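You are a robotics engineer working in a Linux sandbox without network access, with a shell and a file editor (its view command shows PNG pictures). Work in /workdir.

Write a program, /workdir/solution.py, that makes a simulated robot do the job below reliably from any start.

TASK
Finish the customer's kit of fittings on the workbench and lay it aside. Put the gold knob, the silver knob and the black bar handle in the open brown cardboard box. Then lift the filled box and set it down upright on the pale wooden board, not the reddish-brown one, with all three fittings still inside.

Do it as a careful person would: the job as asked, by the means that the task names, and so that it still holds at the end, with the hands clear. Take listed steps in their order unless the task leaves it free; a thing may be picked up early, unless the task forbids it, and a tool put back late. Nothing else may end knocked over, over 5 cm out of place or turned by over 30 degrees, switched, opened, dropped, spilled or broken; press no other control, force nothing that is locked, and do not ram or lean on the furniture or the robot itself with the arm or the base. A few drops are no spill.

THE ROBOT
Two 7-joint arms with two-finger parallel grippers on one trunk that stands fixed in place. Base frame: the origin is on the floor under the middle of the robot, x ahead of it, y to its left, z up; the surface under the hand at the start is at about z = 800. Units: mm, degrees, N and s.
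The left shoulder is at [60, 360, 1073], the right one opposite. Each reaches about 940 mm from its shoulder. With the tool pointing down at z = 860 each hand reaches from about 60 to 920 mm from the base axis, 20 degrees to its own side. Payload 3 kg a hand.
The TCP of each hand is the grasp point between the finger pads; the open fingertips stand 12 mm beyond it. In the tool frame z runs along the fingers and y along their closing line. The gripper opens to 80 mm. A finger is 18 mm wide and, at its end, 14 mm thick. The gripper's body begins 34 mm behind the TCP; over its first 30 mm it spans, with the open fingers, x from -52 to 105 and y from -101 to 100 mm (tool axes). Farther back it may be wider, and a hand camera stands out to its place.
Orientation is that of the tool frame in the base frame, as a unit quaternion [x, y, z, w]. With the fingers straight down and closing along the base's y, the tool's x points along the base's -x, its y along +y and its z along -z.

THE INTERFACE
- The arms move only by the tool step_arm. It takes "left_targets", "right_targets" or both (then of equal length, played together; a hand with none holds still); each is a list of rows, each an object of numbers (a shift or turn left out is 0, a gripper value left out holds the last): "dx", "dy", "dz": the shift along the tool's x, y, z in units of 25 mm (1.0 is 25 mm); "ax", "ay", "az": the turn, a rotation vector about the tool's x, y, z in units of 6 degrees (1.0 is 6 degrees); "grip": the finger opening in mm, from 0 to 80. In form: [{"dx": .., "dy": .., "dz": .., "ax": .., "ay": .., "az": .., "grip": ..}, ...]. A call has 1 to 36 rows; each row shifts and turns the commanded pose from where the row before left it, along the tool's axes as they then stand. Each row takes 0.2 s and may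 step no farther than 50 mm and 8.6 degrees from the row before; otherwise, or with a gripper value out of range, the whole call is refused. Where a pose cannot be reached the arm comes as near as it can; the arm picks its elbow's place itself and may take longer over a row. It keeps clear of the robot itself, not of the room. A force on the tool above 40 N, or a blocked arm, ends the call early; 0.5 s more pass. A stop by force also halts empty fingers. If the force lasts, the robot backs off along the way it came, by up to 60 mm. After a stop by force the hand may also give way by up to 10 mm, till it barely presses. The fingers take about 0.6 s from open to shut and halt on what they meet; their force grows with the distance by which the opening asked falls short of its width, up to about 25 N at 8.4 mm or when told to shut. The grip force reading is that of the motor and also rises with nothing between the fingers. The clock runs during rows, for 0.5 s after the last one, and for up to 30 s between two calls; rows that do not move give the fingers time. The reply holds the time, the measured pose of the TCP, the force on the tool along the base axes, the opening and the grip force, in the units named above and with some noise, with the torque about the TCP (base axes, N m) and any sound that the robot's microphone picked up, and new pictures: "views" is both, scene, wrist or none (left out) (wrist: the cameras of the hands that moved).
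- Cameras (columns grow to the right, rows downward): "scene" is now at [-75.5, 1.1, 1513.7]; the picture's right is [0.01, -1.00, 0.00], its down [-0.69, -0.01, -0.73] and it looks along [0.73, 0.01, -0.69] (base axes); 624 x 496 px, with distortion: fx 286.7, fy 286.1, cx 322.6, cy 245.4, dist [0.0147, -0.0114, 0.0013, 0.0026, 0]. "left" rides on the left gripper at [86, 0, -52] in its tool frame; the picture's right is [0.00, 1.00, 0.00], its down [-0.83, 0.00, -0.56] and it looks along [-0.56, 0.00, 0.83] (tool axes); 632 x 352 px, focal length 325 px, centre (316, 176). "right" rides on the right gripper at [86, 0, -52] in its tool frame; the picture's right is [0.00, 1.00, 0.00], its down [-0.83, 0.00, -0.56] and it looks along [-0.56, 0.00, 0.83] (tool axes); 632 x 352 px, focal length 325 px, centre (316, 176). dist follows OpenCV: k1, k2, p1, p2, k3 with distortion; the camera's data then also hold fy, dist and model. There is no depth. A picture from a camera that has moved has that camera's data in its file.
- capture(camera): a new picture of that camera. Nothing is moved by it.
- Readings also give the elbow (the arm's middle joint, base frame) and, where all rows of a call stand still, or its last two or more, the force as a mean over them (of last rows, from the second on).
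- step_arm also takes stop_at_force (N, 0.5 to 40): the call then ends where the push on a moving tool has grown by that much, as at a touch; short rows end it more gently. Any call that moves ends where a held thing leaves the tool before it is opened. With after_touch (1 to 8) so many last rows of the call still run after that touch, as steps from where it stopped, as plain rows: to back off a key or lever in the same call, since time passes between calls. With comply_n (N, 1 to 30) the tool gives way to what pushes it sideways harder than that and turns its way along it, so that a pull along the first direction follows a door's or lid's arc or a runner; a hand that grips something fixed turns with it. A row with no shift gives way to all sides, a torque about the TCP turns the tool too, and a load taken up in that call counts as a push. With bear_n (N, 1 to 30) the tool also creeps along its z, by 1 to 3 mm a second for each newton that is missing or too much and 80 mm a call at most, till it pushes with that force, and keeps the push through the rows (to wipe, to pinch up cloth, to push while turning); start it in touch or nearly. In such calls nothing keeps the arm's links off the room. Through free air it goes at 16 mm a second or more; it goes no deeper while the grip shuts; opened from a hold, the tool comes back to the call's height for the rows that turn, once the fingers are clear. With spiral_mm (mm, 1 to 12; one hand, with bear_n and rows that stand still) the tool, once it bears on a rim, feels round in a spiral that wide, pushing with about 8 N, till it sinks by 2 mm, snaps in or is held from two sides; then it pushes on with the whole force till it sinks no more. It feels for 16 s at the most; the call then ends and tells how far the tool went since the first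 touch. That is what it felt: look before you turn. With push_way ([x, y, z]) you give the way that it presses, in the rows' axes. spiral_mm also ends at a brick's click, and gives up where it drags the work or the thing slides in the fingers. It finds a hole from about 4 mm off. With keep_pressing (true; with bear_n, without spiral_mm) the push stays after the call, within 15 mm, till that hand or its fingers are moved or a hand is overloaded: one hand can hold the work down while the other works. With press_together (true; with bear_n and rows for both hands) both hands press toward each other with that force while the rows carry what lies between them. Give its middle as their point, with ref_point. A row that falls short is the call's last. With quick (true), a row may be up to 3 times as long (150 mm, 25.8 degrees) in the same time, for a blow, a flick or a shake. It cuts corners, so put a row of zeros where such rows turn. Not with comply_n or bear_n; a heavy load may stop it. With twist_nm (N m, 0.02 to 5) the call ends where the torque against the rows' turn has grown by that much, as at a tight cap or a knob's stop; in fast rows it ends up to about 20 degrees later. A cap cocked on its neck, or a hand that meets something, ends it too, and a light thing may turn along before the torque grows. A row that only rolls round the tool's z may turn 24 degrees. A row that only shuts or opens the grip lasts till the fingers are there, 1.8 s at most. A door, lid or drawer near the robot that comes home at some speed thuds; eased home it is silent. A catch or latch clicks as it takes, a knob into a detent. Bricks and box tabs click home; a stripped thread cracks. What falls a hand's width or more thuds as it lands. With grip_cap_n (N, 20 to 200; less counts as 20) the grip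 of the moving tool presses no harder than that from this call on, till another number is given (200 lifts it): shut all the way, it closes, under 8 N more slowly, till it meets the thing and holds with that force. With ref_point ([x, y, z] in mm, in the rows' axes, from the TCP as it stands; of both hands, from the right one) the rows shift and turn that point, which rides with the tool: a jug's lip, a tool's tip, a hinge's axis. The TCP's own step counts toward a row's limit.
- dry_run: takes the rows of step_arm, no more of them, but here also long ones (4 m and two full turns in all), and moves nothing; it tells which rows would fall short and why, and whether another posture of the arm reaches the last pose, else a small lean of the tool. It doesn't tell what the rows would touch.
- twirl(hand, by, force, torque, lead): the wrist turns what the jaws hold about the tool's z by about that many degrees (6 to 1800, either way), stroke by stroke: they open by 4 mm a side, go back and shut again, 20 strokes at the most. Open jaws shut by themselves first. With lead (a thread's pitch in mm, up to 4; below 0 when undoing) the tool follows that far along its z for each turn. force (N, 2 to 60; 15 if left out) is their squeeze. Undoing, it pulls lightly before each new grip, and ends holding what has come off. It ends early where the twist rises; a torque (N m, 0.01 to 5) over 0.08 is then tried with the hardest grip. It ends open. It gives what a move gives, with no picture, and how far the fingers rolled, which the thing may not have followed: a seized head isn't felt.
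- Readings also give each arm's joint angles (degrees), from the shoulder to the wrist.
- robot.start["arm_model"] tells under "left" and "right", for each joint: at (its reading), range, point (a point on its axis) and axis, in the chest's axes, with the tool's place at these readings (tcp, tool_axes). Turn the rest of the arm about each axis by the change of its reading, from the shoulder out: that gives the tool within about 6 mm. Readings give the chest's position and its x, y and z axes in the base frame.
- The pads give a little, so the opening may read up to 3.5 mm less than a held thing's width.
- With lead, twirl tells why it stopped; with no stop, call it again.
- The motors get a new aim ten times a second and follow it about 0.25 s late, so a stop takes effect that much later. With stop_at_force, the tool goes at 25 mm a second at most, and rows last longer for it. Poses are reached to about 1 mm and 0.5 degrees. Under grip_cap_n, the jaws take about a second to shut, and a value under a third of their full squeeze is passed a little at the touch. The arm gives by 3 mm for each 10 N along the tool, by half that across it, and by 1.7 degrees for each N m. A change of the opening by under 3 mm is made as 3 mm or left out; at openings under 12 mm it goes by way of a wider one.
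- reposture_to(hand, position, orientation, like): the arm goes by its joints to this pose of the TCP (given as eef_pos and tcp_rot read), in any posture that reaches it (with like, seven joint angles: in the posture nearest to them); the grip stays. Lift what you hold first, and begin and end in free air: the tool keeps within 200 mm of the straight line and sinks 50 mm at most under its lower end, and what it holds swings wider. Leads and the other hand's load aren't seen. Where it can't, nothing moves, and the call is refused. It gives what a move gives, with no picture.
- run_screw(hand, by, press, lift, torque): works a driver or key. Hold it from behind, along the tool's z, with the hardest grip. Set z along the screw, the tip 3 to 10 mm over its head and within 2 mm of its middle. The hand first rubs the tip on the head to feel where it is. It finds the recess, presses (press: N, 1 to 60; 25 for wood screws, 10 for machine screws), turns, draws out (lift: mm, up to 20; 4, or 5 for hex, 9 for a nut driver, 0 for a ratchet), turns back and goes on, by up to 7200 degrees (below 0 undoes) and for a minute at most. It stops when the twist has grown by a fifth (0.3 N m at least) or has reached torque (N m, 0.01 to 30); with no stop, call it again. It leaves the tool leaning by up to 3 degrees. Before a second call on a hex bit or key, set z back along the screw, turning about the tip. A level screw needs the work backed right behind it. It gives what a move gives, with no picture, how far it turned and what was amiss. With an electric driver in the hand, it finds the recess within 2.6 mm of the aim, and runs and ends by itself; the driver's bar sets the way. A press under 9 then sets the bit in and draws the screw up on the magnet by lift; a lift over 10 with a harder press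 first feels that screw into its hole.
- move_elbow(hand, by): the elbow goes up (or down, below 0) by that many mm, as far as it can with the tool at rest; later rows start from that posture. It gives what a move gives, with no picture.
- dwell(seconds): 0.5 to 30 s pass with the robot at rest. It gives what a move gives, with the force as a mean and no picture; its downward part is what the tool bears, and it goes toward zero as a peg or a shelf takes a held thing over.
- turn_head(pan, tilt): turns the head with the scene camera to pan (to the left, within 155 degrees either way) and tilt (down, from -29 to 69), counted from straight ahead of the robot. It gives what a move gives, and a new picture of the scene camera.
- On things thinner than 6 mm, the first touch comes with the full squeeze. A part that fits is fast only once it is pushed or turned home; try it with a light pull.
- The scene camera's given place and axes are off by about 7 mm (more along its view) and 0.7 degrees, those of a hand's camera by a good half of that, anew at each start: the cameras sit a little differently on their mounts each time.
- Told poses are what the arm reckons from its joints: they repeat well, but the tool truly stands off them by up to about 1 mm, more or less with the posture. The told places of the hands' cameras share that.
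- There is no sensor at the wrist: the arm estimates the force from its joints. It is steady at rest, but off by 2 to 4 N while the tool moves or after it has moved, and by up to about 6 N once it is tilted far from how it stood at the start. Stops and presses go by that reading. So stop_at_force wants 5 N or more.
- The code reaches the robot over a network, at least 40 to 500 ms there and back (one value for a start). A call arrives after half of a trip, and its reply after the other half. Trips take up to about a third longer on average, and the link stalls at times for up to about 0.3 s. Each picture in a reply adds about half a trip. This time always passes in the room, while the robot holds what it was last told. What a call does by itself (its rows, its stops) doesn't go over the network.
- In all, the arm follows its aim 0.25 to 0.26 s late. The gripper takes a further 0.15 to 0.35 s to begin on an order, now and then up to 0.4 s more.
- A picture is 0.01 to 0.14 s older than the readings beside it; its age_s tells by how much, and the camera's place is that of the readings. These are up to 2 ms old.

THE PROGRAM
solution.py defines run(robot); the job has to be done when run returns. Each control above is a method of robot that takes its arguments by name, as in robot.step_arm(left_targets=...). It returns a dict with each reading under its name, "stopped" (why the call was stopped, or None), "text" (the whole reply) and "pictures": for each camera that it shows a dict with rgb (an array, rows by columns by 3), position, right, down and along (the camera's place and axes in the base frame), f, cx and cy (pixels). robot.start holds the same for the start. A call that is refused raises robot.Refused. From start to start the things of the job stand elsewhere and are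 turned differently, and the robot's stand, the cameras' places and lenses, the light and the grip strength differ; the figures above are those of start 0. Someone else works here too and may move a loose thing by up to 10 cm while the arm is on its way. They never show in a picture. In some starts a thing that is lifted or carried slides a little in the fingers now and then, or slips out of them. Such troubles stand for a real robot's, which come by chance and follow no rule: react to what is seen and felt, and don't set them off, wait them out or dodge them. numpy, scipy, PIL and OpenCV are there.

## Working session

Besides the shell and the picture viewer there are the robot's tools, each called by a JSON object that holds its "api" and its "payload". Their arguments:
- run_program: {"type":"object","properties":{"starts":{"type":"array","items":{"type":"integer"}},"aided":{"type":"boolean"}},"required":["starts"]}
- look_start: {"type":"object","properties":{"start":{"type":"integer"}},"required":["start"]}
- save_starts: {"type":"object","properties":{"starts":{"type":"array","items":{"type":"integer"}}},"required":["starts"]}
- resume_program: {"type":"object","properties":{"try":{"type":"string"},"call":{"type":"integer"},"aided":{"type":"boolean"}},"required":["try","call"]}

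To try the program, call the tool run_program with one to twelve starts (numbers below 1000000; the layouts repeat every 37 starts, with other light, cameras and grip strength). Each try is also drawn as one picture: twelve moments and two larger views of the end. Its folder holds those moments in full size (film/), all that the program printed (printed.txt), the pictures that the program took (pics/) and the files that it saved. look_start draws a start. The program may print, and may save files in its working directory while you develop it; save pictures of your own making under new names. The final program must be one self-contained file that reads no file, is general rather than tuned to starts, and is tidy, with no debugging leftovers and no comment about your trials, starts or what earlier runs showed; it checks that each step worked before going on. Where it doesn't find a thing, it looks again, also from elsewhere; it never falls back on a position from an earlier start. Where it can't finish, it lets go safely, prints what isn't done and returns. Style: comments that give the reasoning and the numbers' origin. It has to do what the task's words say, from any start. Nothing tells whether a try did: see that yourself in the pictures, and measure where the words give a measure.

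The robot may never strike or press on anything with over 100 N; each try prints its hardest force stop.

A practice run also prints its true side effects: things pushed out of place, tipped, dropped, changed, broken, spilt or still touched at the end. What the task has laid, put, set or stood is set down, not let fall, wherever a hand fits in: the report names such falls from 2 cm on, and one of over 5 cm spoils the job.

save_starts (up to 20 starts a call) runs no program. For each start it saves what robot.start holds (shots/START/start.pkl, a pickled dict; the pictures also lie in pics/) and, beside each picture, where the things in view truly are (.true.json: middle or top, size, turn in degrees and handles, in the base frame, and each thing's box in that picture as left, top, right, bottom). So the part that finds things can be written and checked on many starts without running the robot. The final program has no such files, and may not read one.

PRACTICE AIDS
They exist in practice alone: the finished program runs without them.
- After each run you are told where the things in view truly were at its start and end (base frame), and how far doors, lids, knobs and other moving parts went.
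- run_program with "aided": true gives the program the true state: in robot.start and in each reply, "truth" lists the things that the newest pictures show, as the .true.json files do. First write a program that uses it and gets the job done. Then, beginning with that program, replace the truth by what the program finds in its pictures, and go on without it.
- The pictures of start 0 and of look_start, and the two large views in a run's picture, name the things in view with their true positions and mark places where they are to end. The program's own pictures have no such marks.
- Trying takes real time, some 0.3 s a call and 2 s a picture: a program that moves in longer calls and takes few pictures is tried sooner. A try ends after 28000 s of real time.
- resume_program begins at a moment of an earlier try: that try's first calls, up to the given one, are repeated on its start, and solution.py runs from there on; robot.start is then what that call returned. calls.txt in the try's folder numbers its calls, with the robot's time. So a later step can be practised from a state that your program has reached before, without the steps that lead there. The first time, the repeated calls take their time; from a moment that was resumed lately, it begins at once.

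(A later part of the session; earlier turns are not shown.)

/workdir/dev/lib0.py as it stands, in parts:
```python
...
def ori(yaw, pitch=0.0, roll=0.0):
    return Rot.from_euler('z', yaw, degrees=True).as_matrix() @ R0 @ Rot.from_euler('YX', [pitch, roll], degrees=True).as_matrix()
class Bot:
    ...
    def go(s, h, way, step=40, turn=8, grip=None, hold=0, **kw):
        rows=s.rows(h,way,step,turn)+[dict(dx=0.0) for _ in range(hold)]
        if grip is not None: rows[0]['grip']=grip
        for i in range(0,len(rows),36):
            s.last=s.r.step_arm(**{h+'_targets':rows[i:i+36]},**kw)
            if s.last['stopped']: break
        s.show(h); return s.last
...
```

View /workdir/dev/t.png

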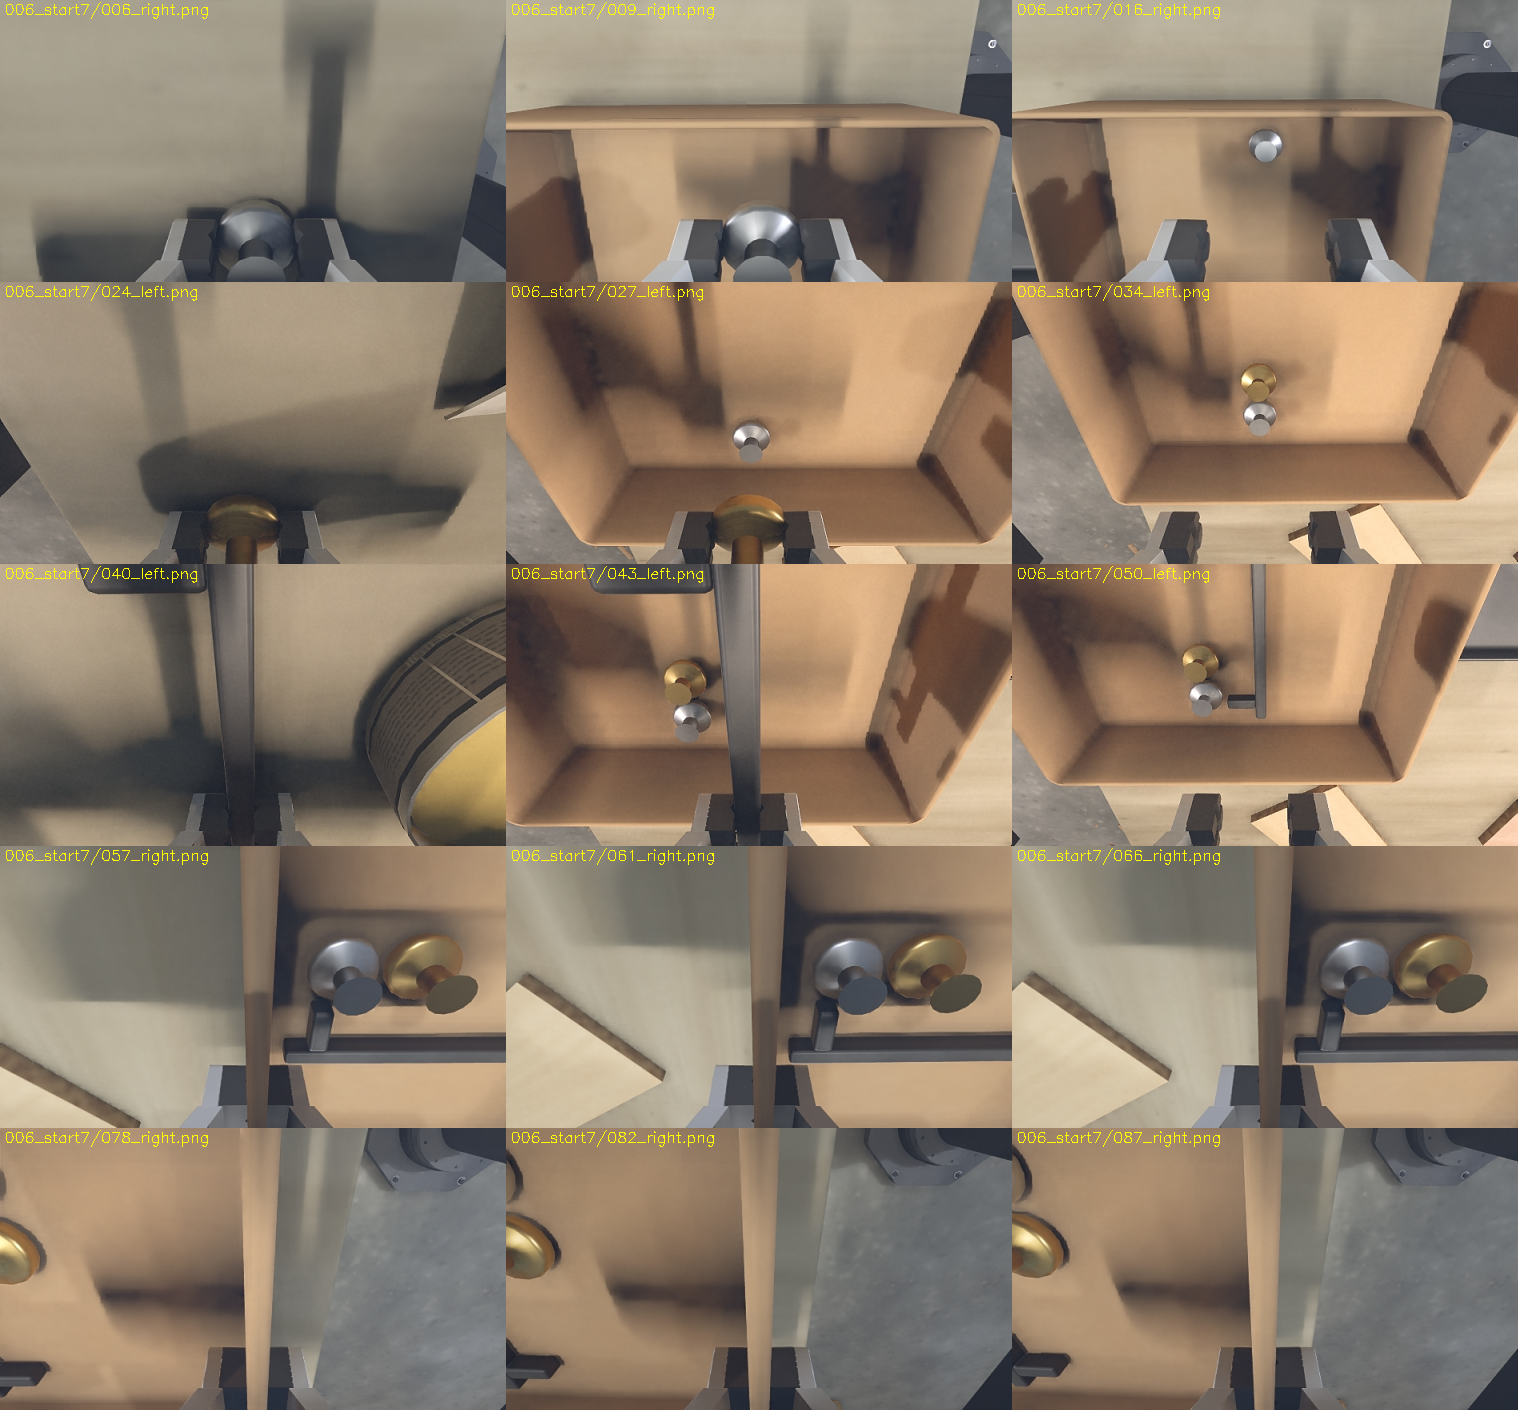

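```bash
cd /workdir; mkdir -p src; cat > src/a_head.py <<'E'
"""Pack two knobs and a bar handle into the open box, then set the box on the pale board.

The things are found by fitting their edge models to the pictures of the hand cameras. Each
grasp is chosen among many so that the wide gripper clears the box both where it takes a thing
and where it sets it down. Every step is checked, by look and by feel, and is done again if
it failed. Units: mm, degrees, N. A tool pose is (x, y, z, yaw, pitch) in the base frame.
"""
from collections import namedtuple
from itertools import product

import cv2
import numpy as np
from scipy import ndimage
from scipy.spatial import Delaunay, cKDTree
from scipy.spatial.transform import Rotation

# ---------------------------------------------------------------------------- sizes

BENCH = 800.0                        # height of the bench top, as the task gives it
BOX = np.array([140.0, 100.0])       # half the outer length and width of the box
BOX_HEIGHT, WALL = 80.0, 4.5         # its floor is as thick as its walls
BOARD = np.array([125.0, 65.0])      # half the length and width of the pale board
BOARD_HEIGHT = 12.0
KNOB_HEAD, KNOB_FOOT, KNOB_HEIGHT = 15.5, 9.0, 26.0   # radii of its two ends, and its length
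BAR = np.array([80.0, 5.0, 6.0])     # half sizes of the handle's bar
POST_AT, POST_HALF, POST_END = 64.0, 4.5, 31.0        # posts: along the bar, half width, reach

SHOULDER = {"left": np.array([60.0, 360.0, 1073.0]), "right": np.array([60.0, -360.0, 1073.0])}
# From the arm model: shoulder to wrist at full stretch, the wrist's offset from the tool's
# axis, and the TCP's distance from that offset.
STRETCH, WRIST_OFFSET, WRIST_TO_TCP = 719.0, 88.0, 207.0
# The last joint turns 164 degrees either way from a tool yaw of -45 (left) or 45 (right),
# counted from the bearing of the hand as seen from its shoulder.
YAW_MIDDLE, YAW_RANGE = {"left": -45.0, "right": 45.0}, 145.0
TOOL_DOWN = np.diag([-1.0, 1.0, -1.0])
E
cat > src/b_geom.py <<'E'


# ---------------------------------------------------------------------------- geometry

def wrap(angle, period=360.0):
    return (angle + period / 2) % period - period / 2


def about_z(yaw):
    c, s = np.cos(np.radians(yaw)), np.sin(np.radians(yaw))
    return np.array([[c, -s, 0.0], [s, c, 0.0], [0.0, 0.0, 1.0]])


def tool_axes(yaw, pitch):
    """Fingers down, turned about the vertical, then pitched about their closing line.

    A positive pitch raises the side that carries the camera."""
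    c, s = np.cos(np.radians(pitch)), np.sin(np.radians(pitch))
    return about_z(yaw) @ TOOL_DOWN @ np.array([[c, 0.0, s], [0.0, 1.0, 0.0], [-s, 0.0, c]])


def to_base(place, points):
    """Points of a thing whose foot stands at place = (x, y, z, yaw), in the base frame."""
    return np.asarray(points, float) @ about_z(place[3]).T + place[:3]


def to_own(place, points):
    return (np.asarray(points, float) - place[:3]) @ about_z(place[3])


def outside(points, half):
    """Distance of points from a centred rectangle, below 0 inside it."""
    over = np.abs(points[..., :2]) - half
    return np.linalg.norm(np.maximum(over, 0), axis=-1) + np.minimum(over.max(axis=-1), 0)


def block(low, high, spacing=8.0):
    """Points all over the faces of a block."""
    axes = [np.linspace(a, b, int(np.ceil((b - a) / spacing)) + 1) for a, b in zip(low, high)]
    points = np.array(list(product(*axes)))
    return points[(np.isclose(points, low) | np.isclose(points, high)).any(axis=1)]


def ring(radius, z, count=24):
    angle = np.linspace(0, 2 * np.pi, count, endpoint=False)
    return np.c_[radius * np.cos(angle), radius * np.sin(angle), np.full(count, z)]


def finger_points(opening):
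    """Both fingers in the tool frame: 14 mm thick at their ends, 26 mm at their roots."""
    gap = opening / 2
    one = np.vstack([block((-9, gap, -12), (9, gap + 14, 12)),
                     block((-11, gap, -34), (11, gap + 26, -18))])
    return np.vstack([one, one * [1, -1, 1]])


# The rest of the hand in the tool frame, within the spans that the task gives: the flat body,
# the counterweight-like block behind it, the camera before it, and the wrist.
HAND_POINTS = np.vstack([block((-22, -101, -60), (22, 101, -34)),
                         block((-28, -103, -100), (28, 103, -60), 14),
                         block((-52, -17, -92), (-30, 17, -44)),
                         block((76, -14, -90), (112, 14, -49)),
                         block((-46, -46, -150), (46, 46, -100), 20)])


def spare_reach(hand, tcp, yaw, pitch):
    """How far the arm is from full stretch with the TCP at these points."""
    along = tool_axes(yaw, pitch)[:, 2]
    span = tcp - WRIST_TO_TCP * along - SHOULDER[hand]
    axial = span @ along
    radial = np.sqrt(np.maximum((span ** 2).sum(axis=-1) - axial ** 2, 0))
    return STRETCH - np.hypot(axial, radial - WRIST_OFFSET)


def wrist_turn(hand, tcp, yaw):
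    """How far this yaw takes the last joint from its middle."""
    span = np.asarray(tcp)[..., :2] - SHOULDER[hand][:2]
    return wrap(yaw - np.degrees(np.arctan2(span[..., 1], span[..., 0])) - YAW_MIDDLE[hand])


def strain(hand, tcp, yaw, pitch):
    """A cost that rises near the arm's limits and is infinite beyond them."""
    spare, turn = spare_reach(hand, tcp, yaw, pitch), np.abs(wrist_turn(hand, tcp, yaw))
    cost = (np.maximum(50 - spare, 0) / 20) ** 2 + (np.maximum(turn - 110, 0) / 20) ** 2
    return np.where((spare < 8) | (turn > YAW_RANGE), np.inf, cost)


def tightness(clearance, least, ample):
    """A cost that rises as a clearance shrinks from ample to least, and is infinite below."""
    cost = 4 * (np.maximum(ample - clearance, 0) / (ample - least)) ** 2
    return np.where(clearance < least, np.inf, cost)
E
cat > dev/plan0.py <<'E'
exec(open('src/a_head.py').read()); exec(open('src/b_geom.py').read())
import json
def truth(s):
    T={}
    for c in ['scene','left','right']:
        for t in json.load(open(f'shots/{s%37}/pics/000_{c}.true.json'))['things']:
            T[(t['name'],tuple(t['centre']))]=t
    return list(T.values())
for s in (10,11,9,28,7,34):
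    b=[t for t in truth(s) if 'box' in t['name']][0]
    box=np.array([*b['centre'][:2],800,b['yaw']])
    X,Y=np.meshgrid(np.arange(-90,91,3.),np.arange(-80,81,3.)); G=np.c_[X.ravel(),Y.ravel()]
    for pitch in (0,10,20,30,40,-10,-20):
        best=(-1e9,)
        z=4.5+2+12*np.cos(np.radians(pitch))+9*abs(np.sin(np.radians(pitch)))
        for yaw in range(0,360,5):
            P=np.vstack([HAND_POINTS,finger_points(44)])@tool_axes(yaw,pitch).T
            if P[:,2].min()+z<5: continue
            P=P[P[:,2]+z<86]
            cl=np.minimum((BOX-WALL-P[:,:2].max(0)-G).min(1),(BOX-WALL+P[:,:2].min(0)+G).min(1))
            tcp=to_base(box,np.c_[G,np.full(len(G),z)])
            sp=spare_reach('left',tcp,yaw+box[3],pitch); sp[(cl<6)|(abs(wrist_turn('left',tcp,yaw+box[3]))>145)]=-1e9
            i=sp.argmax()
            if sp[i]>best[0]: best=(round(sp[i]),yaw,G[i])
        print(s,pitch,best)
E
python3 dev/plan0.py
```

```text
10 0 (-12, 90, array([24., 37.]))
10 10 (6, 90, array([24., 25.]))
10 20 (20, 75, array([15., 10.]))
10 30 (28, 90, array([24., -2.]))
10 40 (24, 90, array([ 24., -23.]))
10 -10 (-35, 105, array([18., 43.]))
10 -20 (-25, 250, array([ 15., -44.]))
11 0 (-68, 250, array([ 21., -26.]))
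11 10 (-67, 250, array([ 21., -17.]))
11 20 (-67, 245, array([33.,  1.]))
11 30 (-71, 245, array([36., 16.]))
11 40 (-78, 245, array([39., 34.]))
11 -10 (-71, 250, array([ 18., -38.]))
11 -20 (-60, 110, array([15., 46.]))
9 0 (132, 90, array([24., 37.]))
9 10 (145, 80, array([21., 22.]))
9 20 (157, 75, array([15., 10.]))
9 30 (161, 85, array([21., -5.]))
9 40 (158, 85, array([ 18., -26.]))
9 -10 (117, 105, array([18., 43.]))
9 -20 (127, 250, array([ 15., -44.]))
28 0 (98, 90, array([24., 37.]))
28 10 (111, 80, array([21., 22.]))
28 20 (123, 75, array([15., 10.]))
28 30 (128, 85, array([21., -5.]))
28 40 (125, 90, array([ 24., -23.]))
28 -10 (82, 105, array([18., 43.]))
28 -20 (92, 250, array([ 15., -44.]))
7 0 (113, 255, array([ 21., -32.]))
7 10 (113, 50, array([24., -8.]))
7 20 (114, 50, array([ 15., -17.]))
7 30 (109, 250, array([33., 13.]))
7 40 (103, 250, array([36., 31.]))
7 -10 (110, 250, array([ 18., -38.]))
7 -20 (119, 110, array([15., 46.]))
34 0 (115, 245, array([ 24., -20.]))
34 10 (117, 245, array([ 27., -11.]))
34 20 (112, 240, array([36.,  7.]))
34 30 (106, 240, array([39., 22.]))
34 40 (98, 240, array([42., 37.]))
34 -10 (106, 110, array([18., 34.]))
34 -20 (120, 110, array([15., 46.]))
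```

```bash
cd /workdir; df -h . | tail -1; cat > dev/e5.py <<'E'
def rec(b,h,tag):
    r=b.last; p=dict(r['pictures'][h]); p['png']=cv2.imencode('.png',p.pop('rgb')[:,:,::-1])[1]
    b.log.append(dict(tag=tag,hand=h,pic=p,truth=r.get('truth'),pos=r[h+'_eef_pos'],rot=r[h+'_tcp_rot'],opening=r[h+'_opening']))
def over(b,h,xy,height,yaw,tag,pitch=25):
    R=ori(yaw,pitch); al=R@np.array([-0.5617,0,0.8273])
    cam=np.array([xy[0],xy[1],800])-al*height/-al[2]
    b.go(h,[(cam-R@np.array([86,0,-52]),R)],hold=2,views='wrist'); rec(b,h,tag)
def run(robot):
    b=Bot(robot); b.log=[]; b.show=lambda h:None
    rng=np.random.default_rng(int(abs(robot.start['left_eef_pos'][0]*10)))
    T={}
    for h,y in (('left',300),('right',-280)):
        R=ori(0,15)
        b.go(h,[(np.array([490,y,1280])-R@np.array([86,0,-52]),R)],hold=2,views='wrist'); rec(b,h,'survey')
        for t in b.last['truth']: T[t['name'],t['centre'][1]>100 and 'knob' in t['name']]=np.array(t['centre'][:2])
    n=lambda:rng.normal(0,10,2)
    over(b,'left',T['cabinet knob',True]+n(),240,rng.uniform(-60,0),'gold')
    over(b,'left',T['bar handle',False]+n(),240,rng.uniform(-90,0),'handle')
    c=T['open order box',False]
    over(b,'left',[min(c[0],700),max(c[1],0)],340,-100,'box')
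    b.go('left',[([450,450,1100],ori(0))])
    over(b,'right',T['cabinet knob',False]+n(),240,rng.uniform(0,60),'silver')
    c=T['pale shelf blank',False]
    over(b,'right',[min(c[0],780),c[1]],340,0,'board',10)
    c=T['open order box',False]
    over(b,'right',[min(c[0],720),c[1]],340,110,'box')
    pickle.dump(b.log,open('log.pkl','wb'))
E
cat dev/lib0.py dev/e5.py > solution.py
```

```text
/dev/vda        252G  1.6G   80G   2% /
```

{"api": "run_program", "payload": {"starts": [37,38,39,40,46,47,48,50,53,58,59,71], "aided": true}}

```text
start 37: the program ran to its end; ended at 24 s after 9 calls; force stops 0; side effects: none; picture: runs/007_start37/film.png
truly, at the start (base frame, mm): cabinet knob middle [564.0, 309.0, 813.0], turned 116.0 degrees; open order box middle [660.0, -10.0, 840.0], turned -180.0 degrees; bar handle middle [645.0, 187.0, 806.0], turned -78.0 degrees; cabinet knob middle [562.0, -324.0, 813.0], turned 147.0 degrees; pale shelf blank middle [836.0, -249.0, 806.0], turned -173.0 degrees; cotton rag middle [686.0, 365.0, 815.0], its own corners [[620.0, 289.0, 805.0], [595.0, 349.0, 801.0], [768.0, 388.0, 802.0], [772.0, 304.0, 801.0]], 30% lying open; small wax tin middle [790.0, 210.0, 812.0], turned 0.0 degrees
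truly, at the end (base frame, mm): cabinet knob middle [564.0, 309.0, 813.0], turned 116.0 degrees; open order box middle [660.0, -10.0, 840.0], turned -180.0 degrees; bar handle middle [645.0, 187.0, 806.0], turned -78.0 degrees; cabinet knob middle [562.0, -324.0, 813.0], turned 147.0 degrees; pale shelf blank middle [836.0, -249.0, 806.0], turned -173.0 degrees; steel parts tray middle [900.0, 20.0, 811.0], turned -180.0 degrees; small wax tin middle [790.0, 210.0, 812.0], turned 0.0 degrees; cotton rag middle [686.0, 365.0, 815.0], its own corners [[620.0, 289.0, 805.0], [595.0, 349.0, 801.0], [768.0, 388.0, 802.0], [772.0, 304.0, 801.0]], 30% lying open; try square middle [940.0, 247.0, 808.0], turned 100.0 degrees

start 38: the program ran to its end; ended at 27 s after 9 calls; force stops 0; side effects: none; picture: runs/007_start38/film.png
truly, at the start (base frame, mm): cabinet knob middle [721.0, 321.0, 813.0], turned 3.0 degrees; open order box middle [611.0, 41.0, 840.0], turned 178.0 degrees; bar handle middle [658.0, 240.0, 806.0], turned 90.0 degrees; cabinet knob middle [601.0, -171.0, 813.0], turned -65.0 degrees; pale shelf blank middle [893.0, -130.0, 806.0], turned 87.0 degrees; cotton rag middle [686.0, 415.0, 815.0], its own corners [[620.0, 339.0, 805.0], [595.0, 399.0, 801.0], [768.0, 438.0, 802.0], [772.0, 354.0, 801.0]], 30% lying open; small wax tin middle [790.0, 260.0, 812.0], turned 0.0 degrees
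truly, at the end (base frame, mm): cabinet knob middle [721.0, 321.0, 813.0], turned 3.0 degrees; open order box middle [611.0, 41.0, 840.0], turned 178.0 degrees; bar handle middle [658.0, 240.0, 806.0], turned 90.0 degrees; cabinet knob middle [601.0, -171.0, 813.0], turned -65.0 degrees; pale shelf blank middle [893.0, -130.0, 806.0], turned 87.0 degrees; cotton rag middle [686.0, 415.0, 815.0], its own corners [[620.0, 339.0, 805.0], [595.0, 399.0, 801.0], [768.0, 438.0, 802.0], [772.0, 354.0, 801.0]], 30% lying open; small wax tin middle [790.0, 260.0, 812.0], turned 0.0 degrees; steel parts tray middle [900.0, 70.0, 811.0], turned -180.0 degrees

start 39: the program ran to its end; ended at 25 s after 9 calls; force stops 0; side effects: none; picture: runs/007_start39/film.png
truly, at the start (base frame, mm): cabinet knob middle [556.0, 459.0, 813.0], turned 7.0 degrees; open order box middle [660.0, 40.0, 840.0], turned -180.0 degrees; bar handle middle [658.0, 240.0, 806.0], turned 90.0 degrees; cabinet knob middle [620.0, -370.0, 813.0], turned 58.0 degrees; pale shelf blank middle [800.0, -352.0, 806.0], turned -69.0 degrees; cotton rag middle [686.0, 415.0, 815.0], its own corners [[620.0, 339.0, 805.0], [595.0, 399.0, 801.0], [768.0, 438.0, 802.0], [772.0, 354.0, 801.0]], 30% lying open; small wax tin middle [790.0, 260.0, 812.0], turned 0.0 degrees
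truly, at the end (base frame, mm): cabinet knob middle [556.0, 459.0, 813.0], turned 7.0 degrees; open order box middle [660.0, 40.0, 840.0], turned -180.0 degrees; bar handle middle [658.0, 240.0, 806.0], turned 90.0 degrees; cabinet knob middle [620.0, -370.0, 813.0], turned 58.0 degrees; pale shelf blank middle [800.0, -352.0, 806.0], turned -69.0 degrees; steel parts tray middle [900.0, 70.0, 811.0], turned -180.0 degrees; small wax tin middle [790.0, 260.0, 812.0], turned 0.0 degrees; cotton rag middle [686.0, 415.0, 815.0], its own corners [[620.0, 339.0, 805.0], [595.0, 399.0, 801.0], [768.0, 438.0, 802.0], [772.0, 354.0, 801.0]], 30% lying open; try square middle [940.0, 297.0, 808.0], turned 100.0 degrees

start 40: the program ran to its end; ended at 25 s after 9 calls; force stops 0; side effects: none; picture: runs/007_start40/film.png
truly, at the start (base frame, mm): cabinet knob middle [769.0, 181.0, 813.0], turned 176.0 degrees; open order box middle [660.0, 40.0, 840.0], turned -180.0 degrees; bar handle middle [576.0, 236.0, 806.0], turned 69.0 degrees; cabinet knob middle [513.0, -255.0, 813.0], turned -142.0 degrees; pale shelf blank middle [708.0, -344.0, 806.0], turned -102.0 degrees; small wax tin middle [790.0, 260.0, 812.0], turned 0.0 degrees; cotton rag middle [686.0, 415.0, 815.0], its own corners [[620.0, 339.0, 805.0], [595.0, 399.0, 801.0], [768.0, 438.0, 802.0], [772.0, 354.0, 801.0]], 30% lying open; try square middle [940.0, 297.0, 808.0], turned 100.0 degrees; steel parts tray middle [900.0, 70.0, 811.0], turned -180.0 degrees
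truly, at the end (base frame, mm): cabinet knob middle [769.0, 181.0, 813.0], turned 176.0 degrees; open order box middle [660.0, 40.0, 840.0], turned -180.0 degrees; bar handle middle [576.0, 236.0, 806.0], turned 69.0 degrees; cabinet knob middle [513.0, -255.0, 813.0], turned -142.0 degrees; pale shelf blank middle [708.0, -344.0, 806.0], turned -102.0 degrees; steel parts tray middle [900.0, 70.0, 811.0], turned -180.0 degrees; small wax tin middle [790.0, 260.0, 812.0], turned 0.0 degrees; cotton rag middle [686.0, 415.0, 815.0], its own corners [[620.0, 339.0, 805.0], [595.0, 399.0, 801.0], [768.0, 438.0, 802.0], [772.0, 354.0, 801.0]], 30% lying open; try square middle [940.0, 297.0, 808.0], turned 100.0 degrees

start 46: the program ran to its end; ended at 26 s after 9 calls; force stops 0; side effects: none; picture: runs/007_start46/film.png
truly, at the start (base frame, mm): cabinet knob middle [659.0, 124.0, 813.0], turned 84.0 degrees; open order box middle [622.0, -82.0, 840.0], turned 103.0 degrees; bar handle middle [608.0, 190.0, 806.0], turned 90.0 degrees; cabinet knob middle [505.0, -291.0, 813.0], turned -151.0 degrees; pale shelf blank middle [700.0, -466.0, 806.0], turned -95.0 degrees; small wax tin middle [740.0, 210.0, 812.0], turned 0.0 degrees; cotton rag middle [636.0, 365.0, 815.0], its own corners [[570.0, 289.0, 805.0], [545.0, 349.0, 801.0], [718.0, 388.0, 802.0], [722.0, 304.0, 801.0]], 30% lying open; try square middle [890.0, 247.0, 808.0], turned 100.0 degrees; steel parts tray middle [850.0, 20.0, 811.0], turned -180.0 degrees; cross screwdriver middle [880.0, 440.0, 815.0], turned 178.0 degrees
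truly, at the end (base frame, mm): cabinet knob middle [659.0, 124.0, 813.0], turned 84.0 degrees; open order box middle [622.0, -82.0, 840.0], turned 103.0 degrees; bar handle middle [608.0, 190.0, 806.0], turned 90.0 degrees; cabinet knob middle [505.0, -291.0, 813.0], turned -151.0 degrees; pale shelf blank middle [700.0, -466.0, 806.0], turned -95.0 degrees; cotton rag middle [636.0, 365.0, 815.0], its own corners [[570.0, 289.0, 805.0], [545.0, 349.0, 801.0], [718.0, 388.0, 802.0], [722.0, 304.0, 801.0]], 30% lying open; steel parts tray middle [850.0, 20.0, 811.0], turned -180.0 degrees; small wax tin middle [740.0, 210.0, 812.0], turned 0.0 degrees; carpenter pencil middle [983.0, -89.0, 804.0], turned 105.0 degrees

start 47: the program ran to its end; ended at 29 s after 9 calls; force stops 0; side effects: none; picture: runs/007_start47/film.png
truly, at the start (base frame, mm): cabinet knob middle [602.0, 410.0, 813.0], turned -29.0 degrees; open order box middle [783.0, -108.0, 840.0], turned 89.0 degrees; bar handle middle [731.0, 303.0, 806.0], turned 94.0 degrees; cabinet knob middle [614.0, -146.0, 813.0], turned 165.0 degrees; pale shelf blank middle [663.0, -369.0, 806.0], turned 165.0 degrees; small wax tin middle [840.0, 310.0, 812.0], turned 0.0 degrees; cotton rag middle [736.0, 465.0, 815.0], its own corners [[670.0, 389.0, 805.0], [645.0, 449.0, 801.0], [818.0, 488.0, 802.0], [822.0, 404.0, 801.0]], 30% lying open
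truly, at the end (base frame, mm): cabinet knob middle [602.0, 410.0, 813.0], turned -29.0 degrees; open order box middle [783.0, -108.0, 840.0], turned 89.0 degrees; bar handle middle [731.0, 303.0, 806.0], turned 94.0 degrees; cabinet knob middle [614.0, -146.0, 813.0], turned 165.0 degrees; pale shelf blank middle [663.0, -369.0, 806.0], turned 165.0 degrees; cotton rag middle [736.0, 465.0, 815.0], its own corners [[670.0, 389.0, 805.0], [645.0, 449.0, 801.0], [818.0, 488.0, 802.0], [822.0, 404.0, 801.0]], 30% lying open; steel parts tray middle [950.0, 120.0, 811.0], turned -180.0 degrees

start 48: the program ran to its end; ended at 24 s after 9 calls; force stops 0; side effects: none; picture: runs/007_start48/film.png
truly, at the start (base frame, mm): cabinet knob middle [591.0, 269.0, 813.0], turned -26.0 degrees; open order box middle [849.0, -82.0, 840.0], turned -179.0 degrees; bar handle middle [725.0, 297.0, 806.0], turned 119.0 degrees; cabinet knob middle [618.0, -79.0, 813.0], turned 17.0 degrees; pale shelf blank middle [756.0, -365.0, 806.0], turned -161.0 degrees
truly, at the end (base frame, mm): cabinet knob middle [591.0, 269.0, 813.0], turned -26.0 degrees; open order box middle [849.0, -82.0, 840.0], turned -179.0 degrees; bar handle middle [725.0, 297.0, 806.0], turned 119.0 degrees; cabinet knob middle [618.0, -79.0, 813.0], turned 17.0 degrees; pale shelf blank middle [756.0, -365.0, 806.0], turned -161.0 degrees; steel parts tray middle [950.0, 120.0, 811.0], turned -180.0 degrees; cotton rag middle [736.0, 465.0, 815.0], its own corners [[670.0, 389.0, 805.0], [645.0, 449.0, 801.0], [818.0, 488.0, 802.0], [822.0, 404.0, 801.0]], 30% lying open

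start 50: the program ran to its end; ended at 26 s after 9 calls; force stops 0; side effects: none; picture: runs/007_start50/film.png
truly, at the start (base frame, mm): cabinet knob middle [581.0, 142.0, 813.0], turned 79.0 degrees; open order box middle [660.0, -10.0, 840.0], turned -180.0 degrees; bar handle middle [644.0, 249.0, 806.0], turned -180.0 degrees; cabinet knob middle [758.0, -155.0, 813.0], turned 154.0 degrees; pale shelf blank middle [877.0, -459.0, 806.0], turned -175.0 degrees; cotton rag middle [686.0, 365.0, 815.0], its own corners [[620.0, 289.0, 805.0], [595.0, 349.0, 801.0], [768.0, 388.0, 802.0], [772.0, 304.0, 801.0]], 30% lying open; small wax tin middle [790.0, 210.0, 812.0], turned 0.0 degrees; steel parts tray middle [900.0, 20.0, 811.0], turned -180.0 degrees; try square middle [940.0, 246.0, 808.0], turned 100.0 degrees
truly, at the end (base frame, mm): cabinet knob middle [581.0, 142.0, 813.0], turned 79.0 degrees; open order box middle [660.0, -10.0, 840.0], turned -180.0 degrees; bar handle middle [644.0, 249.0, 806.0], turned -180.0 degrees; cabinet knob middle [758.0, -155.0, 813.0], turned 154.0 degrees; pale shelf blank middle [877.0, -459.0, 806.0], turned -175.0 degrees; steel parts tray middle [900.0, 20.0, 811.0], turned -180.0 degrees; small wax tin middle [790.0, 210.0, 812.0], turned 0.0 degrees; cotton rag middle [686.0, 365.0, 815.0], its own corners [[620.0, 289.0, 805.0], [595.0, 349.0, 801.0], [768.0, 388.0, 802.0], [772.0, 304.0, 801.0]], 30% lying open; try square middle [940.0, 246.0, 808.0], turned 100.0 degrees
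truly, parts that move: moisture meter button slides from 0 (shut) to 4 (open) mm: -0 at the start, -0 to -0 on the way, -0 at the end

start 53: the program ran to its end; ended at 27 s after 9 calls; force stops 0; side effects: none; picture: runs/007_start53/film.png
truly, at the start (base frame, mm): cabinet knob middle [539.0, 326.0, 813.0], turned -152.0 degrees; open order box middle [591.0, -48.0, 840.0], turned -90.0 degrees; bar handle middle [582.0, 132.0, 806.0], turned 178.0 degrees; cabinet knob middle [573.0, -334.0, 813.0], turned 149.0 degrees; pale shelf blank middle [792.0, -337.0, 806.0], turned 168.0 degrees; small wax tin middle [790.0, 210.0, 812.0], turned 0.0 degrees; cotton rag middle [686.0, 365.0, 815.0], its own corners [[620.0, 289.0, 805.0], [595.0, 349.0, 801.0], [768.0, 388.0, 802.0], [772.0, 304.0, 801.0]], 30% lying open; steel parts tray middle [900.0, 20.0, 811.0], turned -180.0 degrees; try square middle [940.0, 247.0, 808.0], turned 100.0 degrees
truly, at the end (base frame, mm): cabinet knob middle [539.0, 326.0, 813.0], turned -152.0 degrees; open order box middle [591.0, -48.0, 840.0], turned -90.0 degrees; bar handle middle [582.0, 132.0, 806.0], turned 178.0 degrees; cabinet knob middle [573.0, -334.0, 813.0], turned 149.0 degrees; pale shelf blank middle [792.0, -337.0, 806.0], turned 168.0 degrees; cotton rag middle [686.0, 365.0, 815.0], its own corners [[620.0, 289.0, 805.0], [595.0, 349.0, 801.0], [768.0, 388.0, 802.0], [772.0, 304.0, 801.0]], 30% lying open; steel parts tray middle [900.0, 20.0, 811.0], turned -180.0 degrees; small wax tin middle [790.0, 210.0, 812.0], turned 0.0 degrees

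start 58: the program ran to its end; ended at 26 s after 9 calls; force stops 0; side effects: none; picture: runs/007_start58/film.png
truly, at the start (base frame, mm): cabinet knob middle [526.0, 259.0, 813.0], turned 151.0 degrees; open order box middle [660.0, 40.0, 840.0], turned -180.0 degrees; bar handle middle [631.0, 250.0, 806.0], turned -64.0 degrees; cabinet knob middle [647.0, -98.0, 813.0], turned -8.0 degrees; pale shelf blank middle [577.0, -388.0, 806.0], turned -166.0 degrees; small wax tin middle [790.0, 260.0, 812.0], turned 0.0 degrees; cotton rag middle [686.0, 415.0, 815.0], its own corners [[620.0, 339.0, 805.0], [595.0, 399.0, 801.0], [768.0, 438.0, 802.0], [772.0, 354.0, 801.0]], 30% lying open; steel parts tray middle [900.0, 70.0, 811.0], turned -180.0 degrees; try square middle [940.0, 296.0, 808.0], turned 100.0 degrees
truly, at the end (base frame, mm): cabinet knob middle [526.0, 259.0, 813.0], turned 151.0 degrees; open order box middle [660.0, 40.0, 840.0], turned -180.0 degrees; bar handle middle [631.0, 250.0, 806.0], turned -64.0 degrees; cabinet knob middle [647.0, -98.0, 813.0], turned -8.0 degrees; pale shelf blank middle [577.0, -388.0, 806.0], turned -166.0 degrees; steel parts tray middle [900.0, 70.0, 811.0], turned -180.0 degrees; small wax tin middle [790.0, 260.0, 812.0], turned 0.0 degrees; cotton rag middle [686.0, 415.0, 815.0], its own corners [[620.0, 339.0, 805.0], [595.0, 399.0, 801.0], [768.0, 438.0, 802.0], [772.0, 354.0, 801.0]], 30% lying open; try square middle [940.0, 296.0, 808.0], turned 100.0 degrees

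start 59: the program ran to its end; ended at 24 s after 9 calls; force stops 0; side effects: none; picture: runs/007_start59/film.png
truly, at the start (base frame, mm): cabinet knob middle [617.0, 174.0, 813.0], turned -164.0 degrees; open order box middle [710.0, 40.0, 840.0], turned -180.0 degrees; bar handle middle [653.0, 302.0, 806.0], turned -180.0 degrees; cabinet knob middle [579.0, -198.0, 813.0], turned 153.0 degrees; pale shelf blank middle [738.0, -306.0, 806.0], turned -57.0 degrees; cotton rag middle [736.0, 415.0, 815.0], its own corners [[670.0, 339.0, 805.0], [645.0, 399.0, 801.0], [818.0, 438.0, 802.0], [822.0, 354.0, 801.0]], 30% lying open; small wax tin middle [840.0, 260.0, 812.0], turned 0.0 degrees
truly, at the end (base frame, mm): cabinet knob middle [617.0, 174.0, 813.0], turned -164.0 degrees; open order box middle [710.0, 40.0, 840.0], turned -180.0 degrees; bar handle middle [653.0, 302.0, 806.0], turned -180.0 degrees; cabinet knob middle [579.0, -198.0, 813.0], turned 153.0 degrees; pale shelf blank middle [738.0, -306.0, 806.0], turned -57.0 degrees; steel parts tray middle [950.0, 70.0, 811.0], turned -180.0 degrees; small wax tin middle [840.0, 260.0, 812.0], turned 0.0 degrees; cotton rag middle [736.0, 415.0, 815.0], its own corners [[670.0, 339.0, 805.0], [645.0, 399.0, 801.0], [818.0, 438.0, 802.0], [822.0, 354.0, 801.0]], 30% lying open; try square middle [990.0, 296.0, 808.0], turned 100.0 degrees

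start 71: the program ran to its end; ended at 23 s after 9 calls; force stops 0; side effects: none; picture: runs/007_start71/film.png
truly, at the start (base frame, mm): cabinet knob middle [603.0, 215.0, 813.0], turned -177.0 degrees; open order box middle [657.0, -45.0, 840.0], turned 180.0 degrees; bar handle middle [557.0, 142.0, 806.0], turned 170.0 degrees; cabinet knob middle [580.0, -349.0, 813.0], turned -26.0 degrees; pale shelf blank middle [838.0, -340.0, 806.0], turned -54.0 degrees; small wax tin middle [790.0, 210.0, 812.0], turned 0.0 degrees; cotton rag middle [686.0, 365.0, 815.0], its own corners [[620.0, 289.0, 805.0], [595.0, 349.0, 801.0], [768.0, 388.0, 802.0], [772.0, 304.0, 801.0]], 30% lying open; steel parts tray middle [900.0, 20.0, 811.0], turned -180.0 degrees; try square middle [940.0, 247.0, 808.0], turned 100.0 degrees
truly, at the end (base frame, mm): cabinet knob middle [603.0, 215.0, 813.0], turned -177.0 degrees; open order box middle [657.0, -45.0, 840.0], turned 180.0 degrees; bar handle middle [557.0, 142.0, 806.0], turned 170.0 degrees; cabinet knob middle [580.0, -349.0, 813.0], turned -26.0 degrees; pale shelf blank middle [838.0, -340.0, 806.0], turned -54.0 degrees; steel parts tray middle [900.0, 20.0, 811.0], turned -180.0 degrees; small wax tin middle [790.0, 210.0, 812.0], turned 0.0 degrees; cotton rag middle [686.0, 365.0, 815.0], its own corners [[620.0, 289.0, 805.0], [595.0, 349.0, 801.0], [768.0, 388.0, 802.0], [772.0, 304.0, 801.0]], 30% lying open; try square middle [940.0, 247.0, 808.0], turned 100.0 degrees
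```

```bash
cd /workdir; cat > dev/data.py <<'E'
import pickle,cv2,glob,numpy as np,json,re
def load(run):
    L=pickle.load(open(run+'/log.pkl','rb'))
    for e in L:
        if 'pic' in e: e['pic']['rgb']=cv2.imdecode(e['pic']['png'],1)[:,:,::-1].copy()
    return L
def truth(s):
    T={}
    for c in ['scene','left','right']:
        for t in json.load(open(f'shots/{s%37}/pics/000_{c}.true.json'))['things']:
            n=t['name']
            k={'open order box':'box','bar handle':'handle','pale shelf blank':'board'}.get(n)
            if n=='cabinet knob': k='gold' if t['centre'][1]>100 else 'silver'
            if k: T[k]=np.array([*t['centre'][:2],800,t['yaw']])
    return T
def num(run): return int(re.search(r'start(\d+)',run).group(1))
E
python3 - <<'E'
import sys; sys.path.insert(0,'dev')
from data import *
rows=[]
for r in sorted(glob.glob('runs/007_*'))[:12:2]:
    L=load(r); rows.append(np.hstack([L[i]['pic']['rgb'][:,:,::-1] for i in (0,1,2)]))
cv2.imwrite('dev/t.png',cv2.resize(np.vstack(rows),None,fx=.8,fy=.8,interpolation=cv2.INTER_AREA))
E
```

```text
(no output)
```

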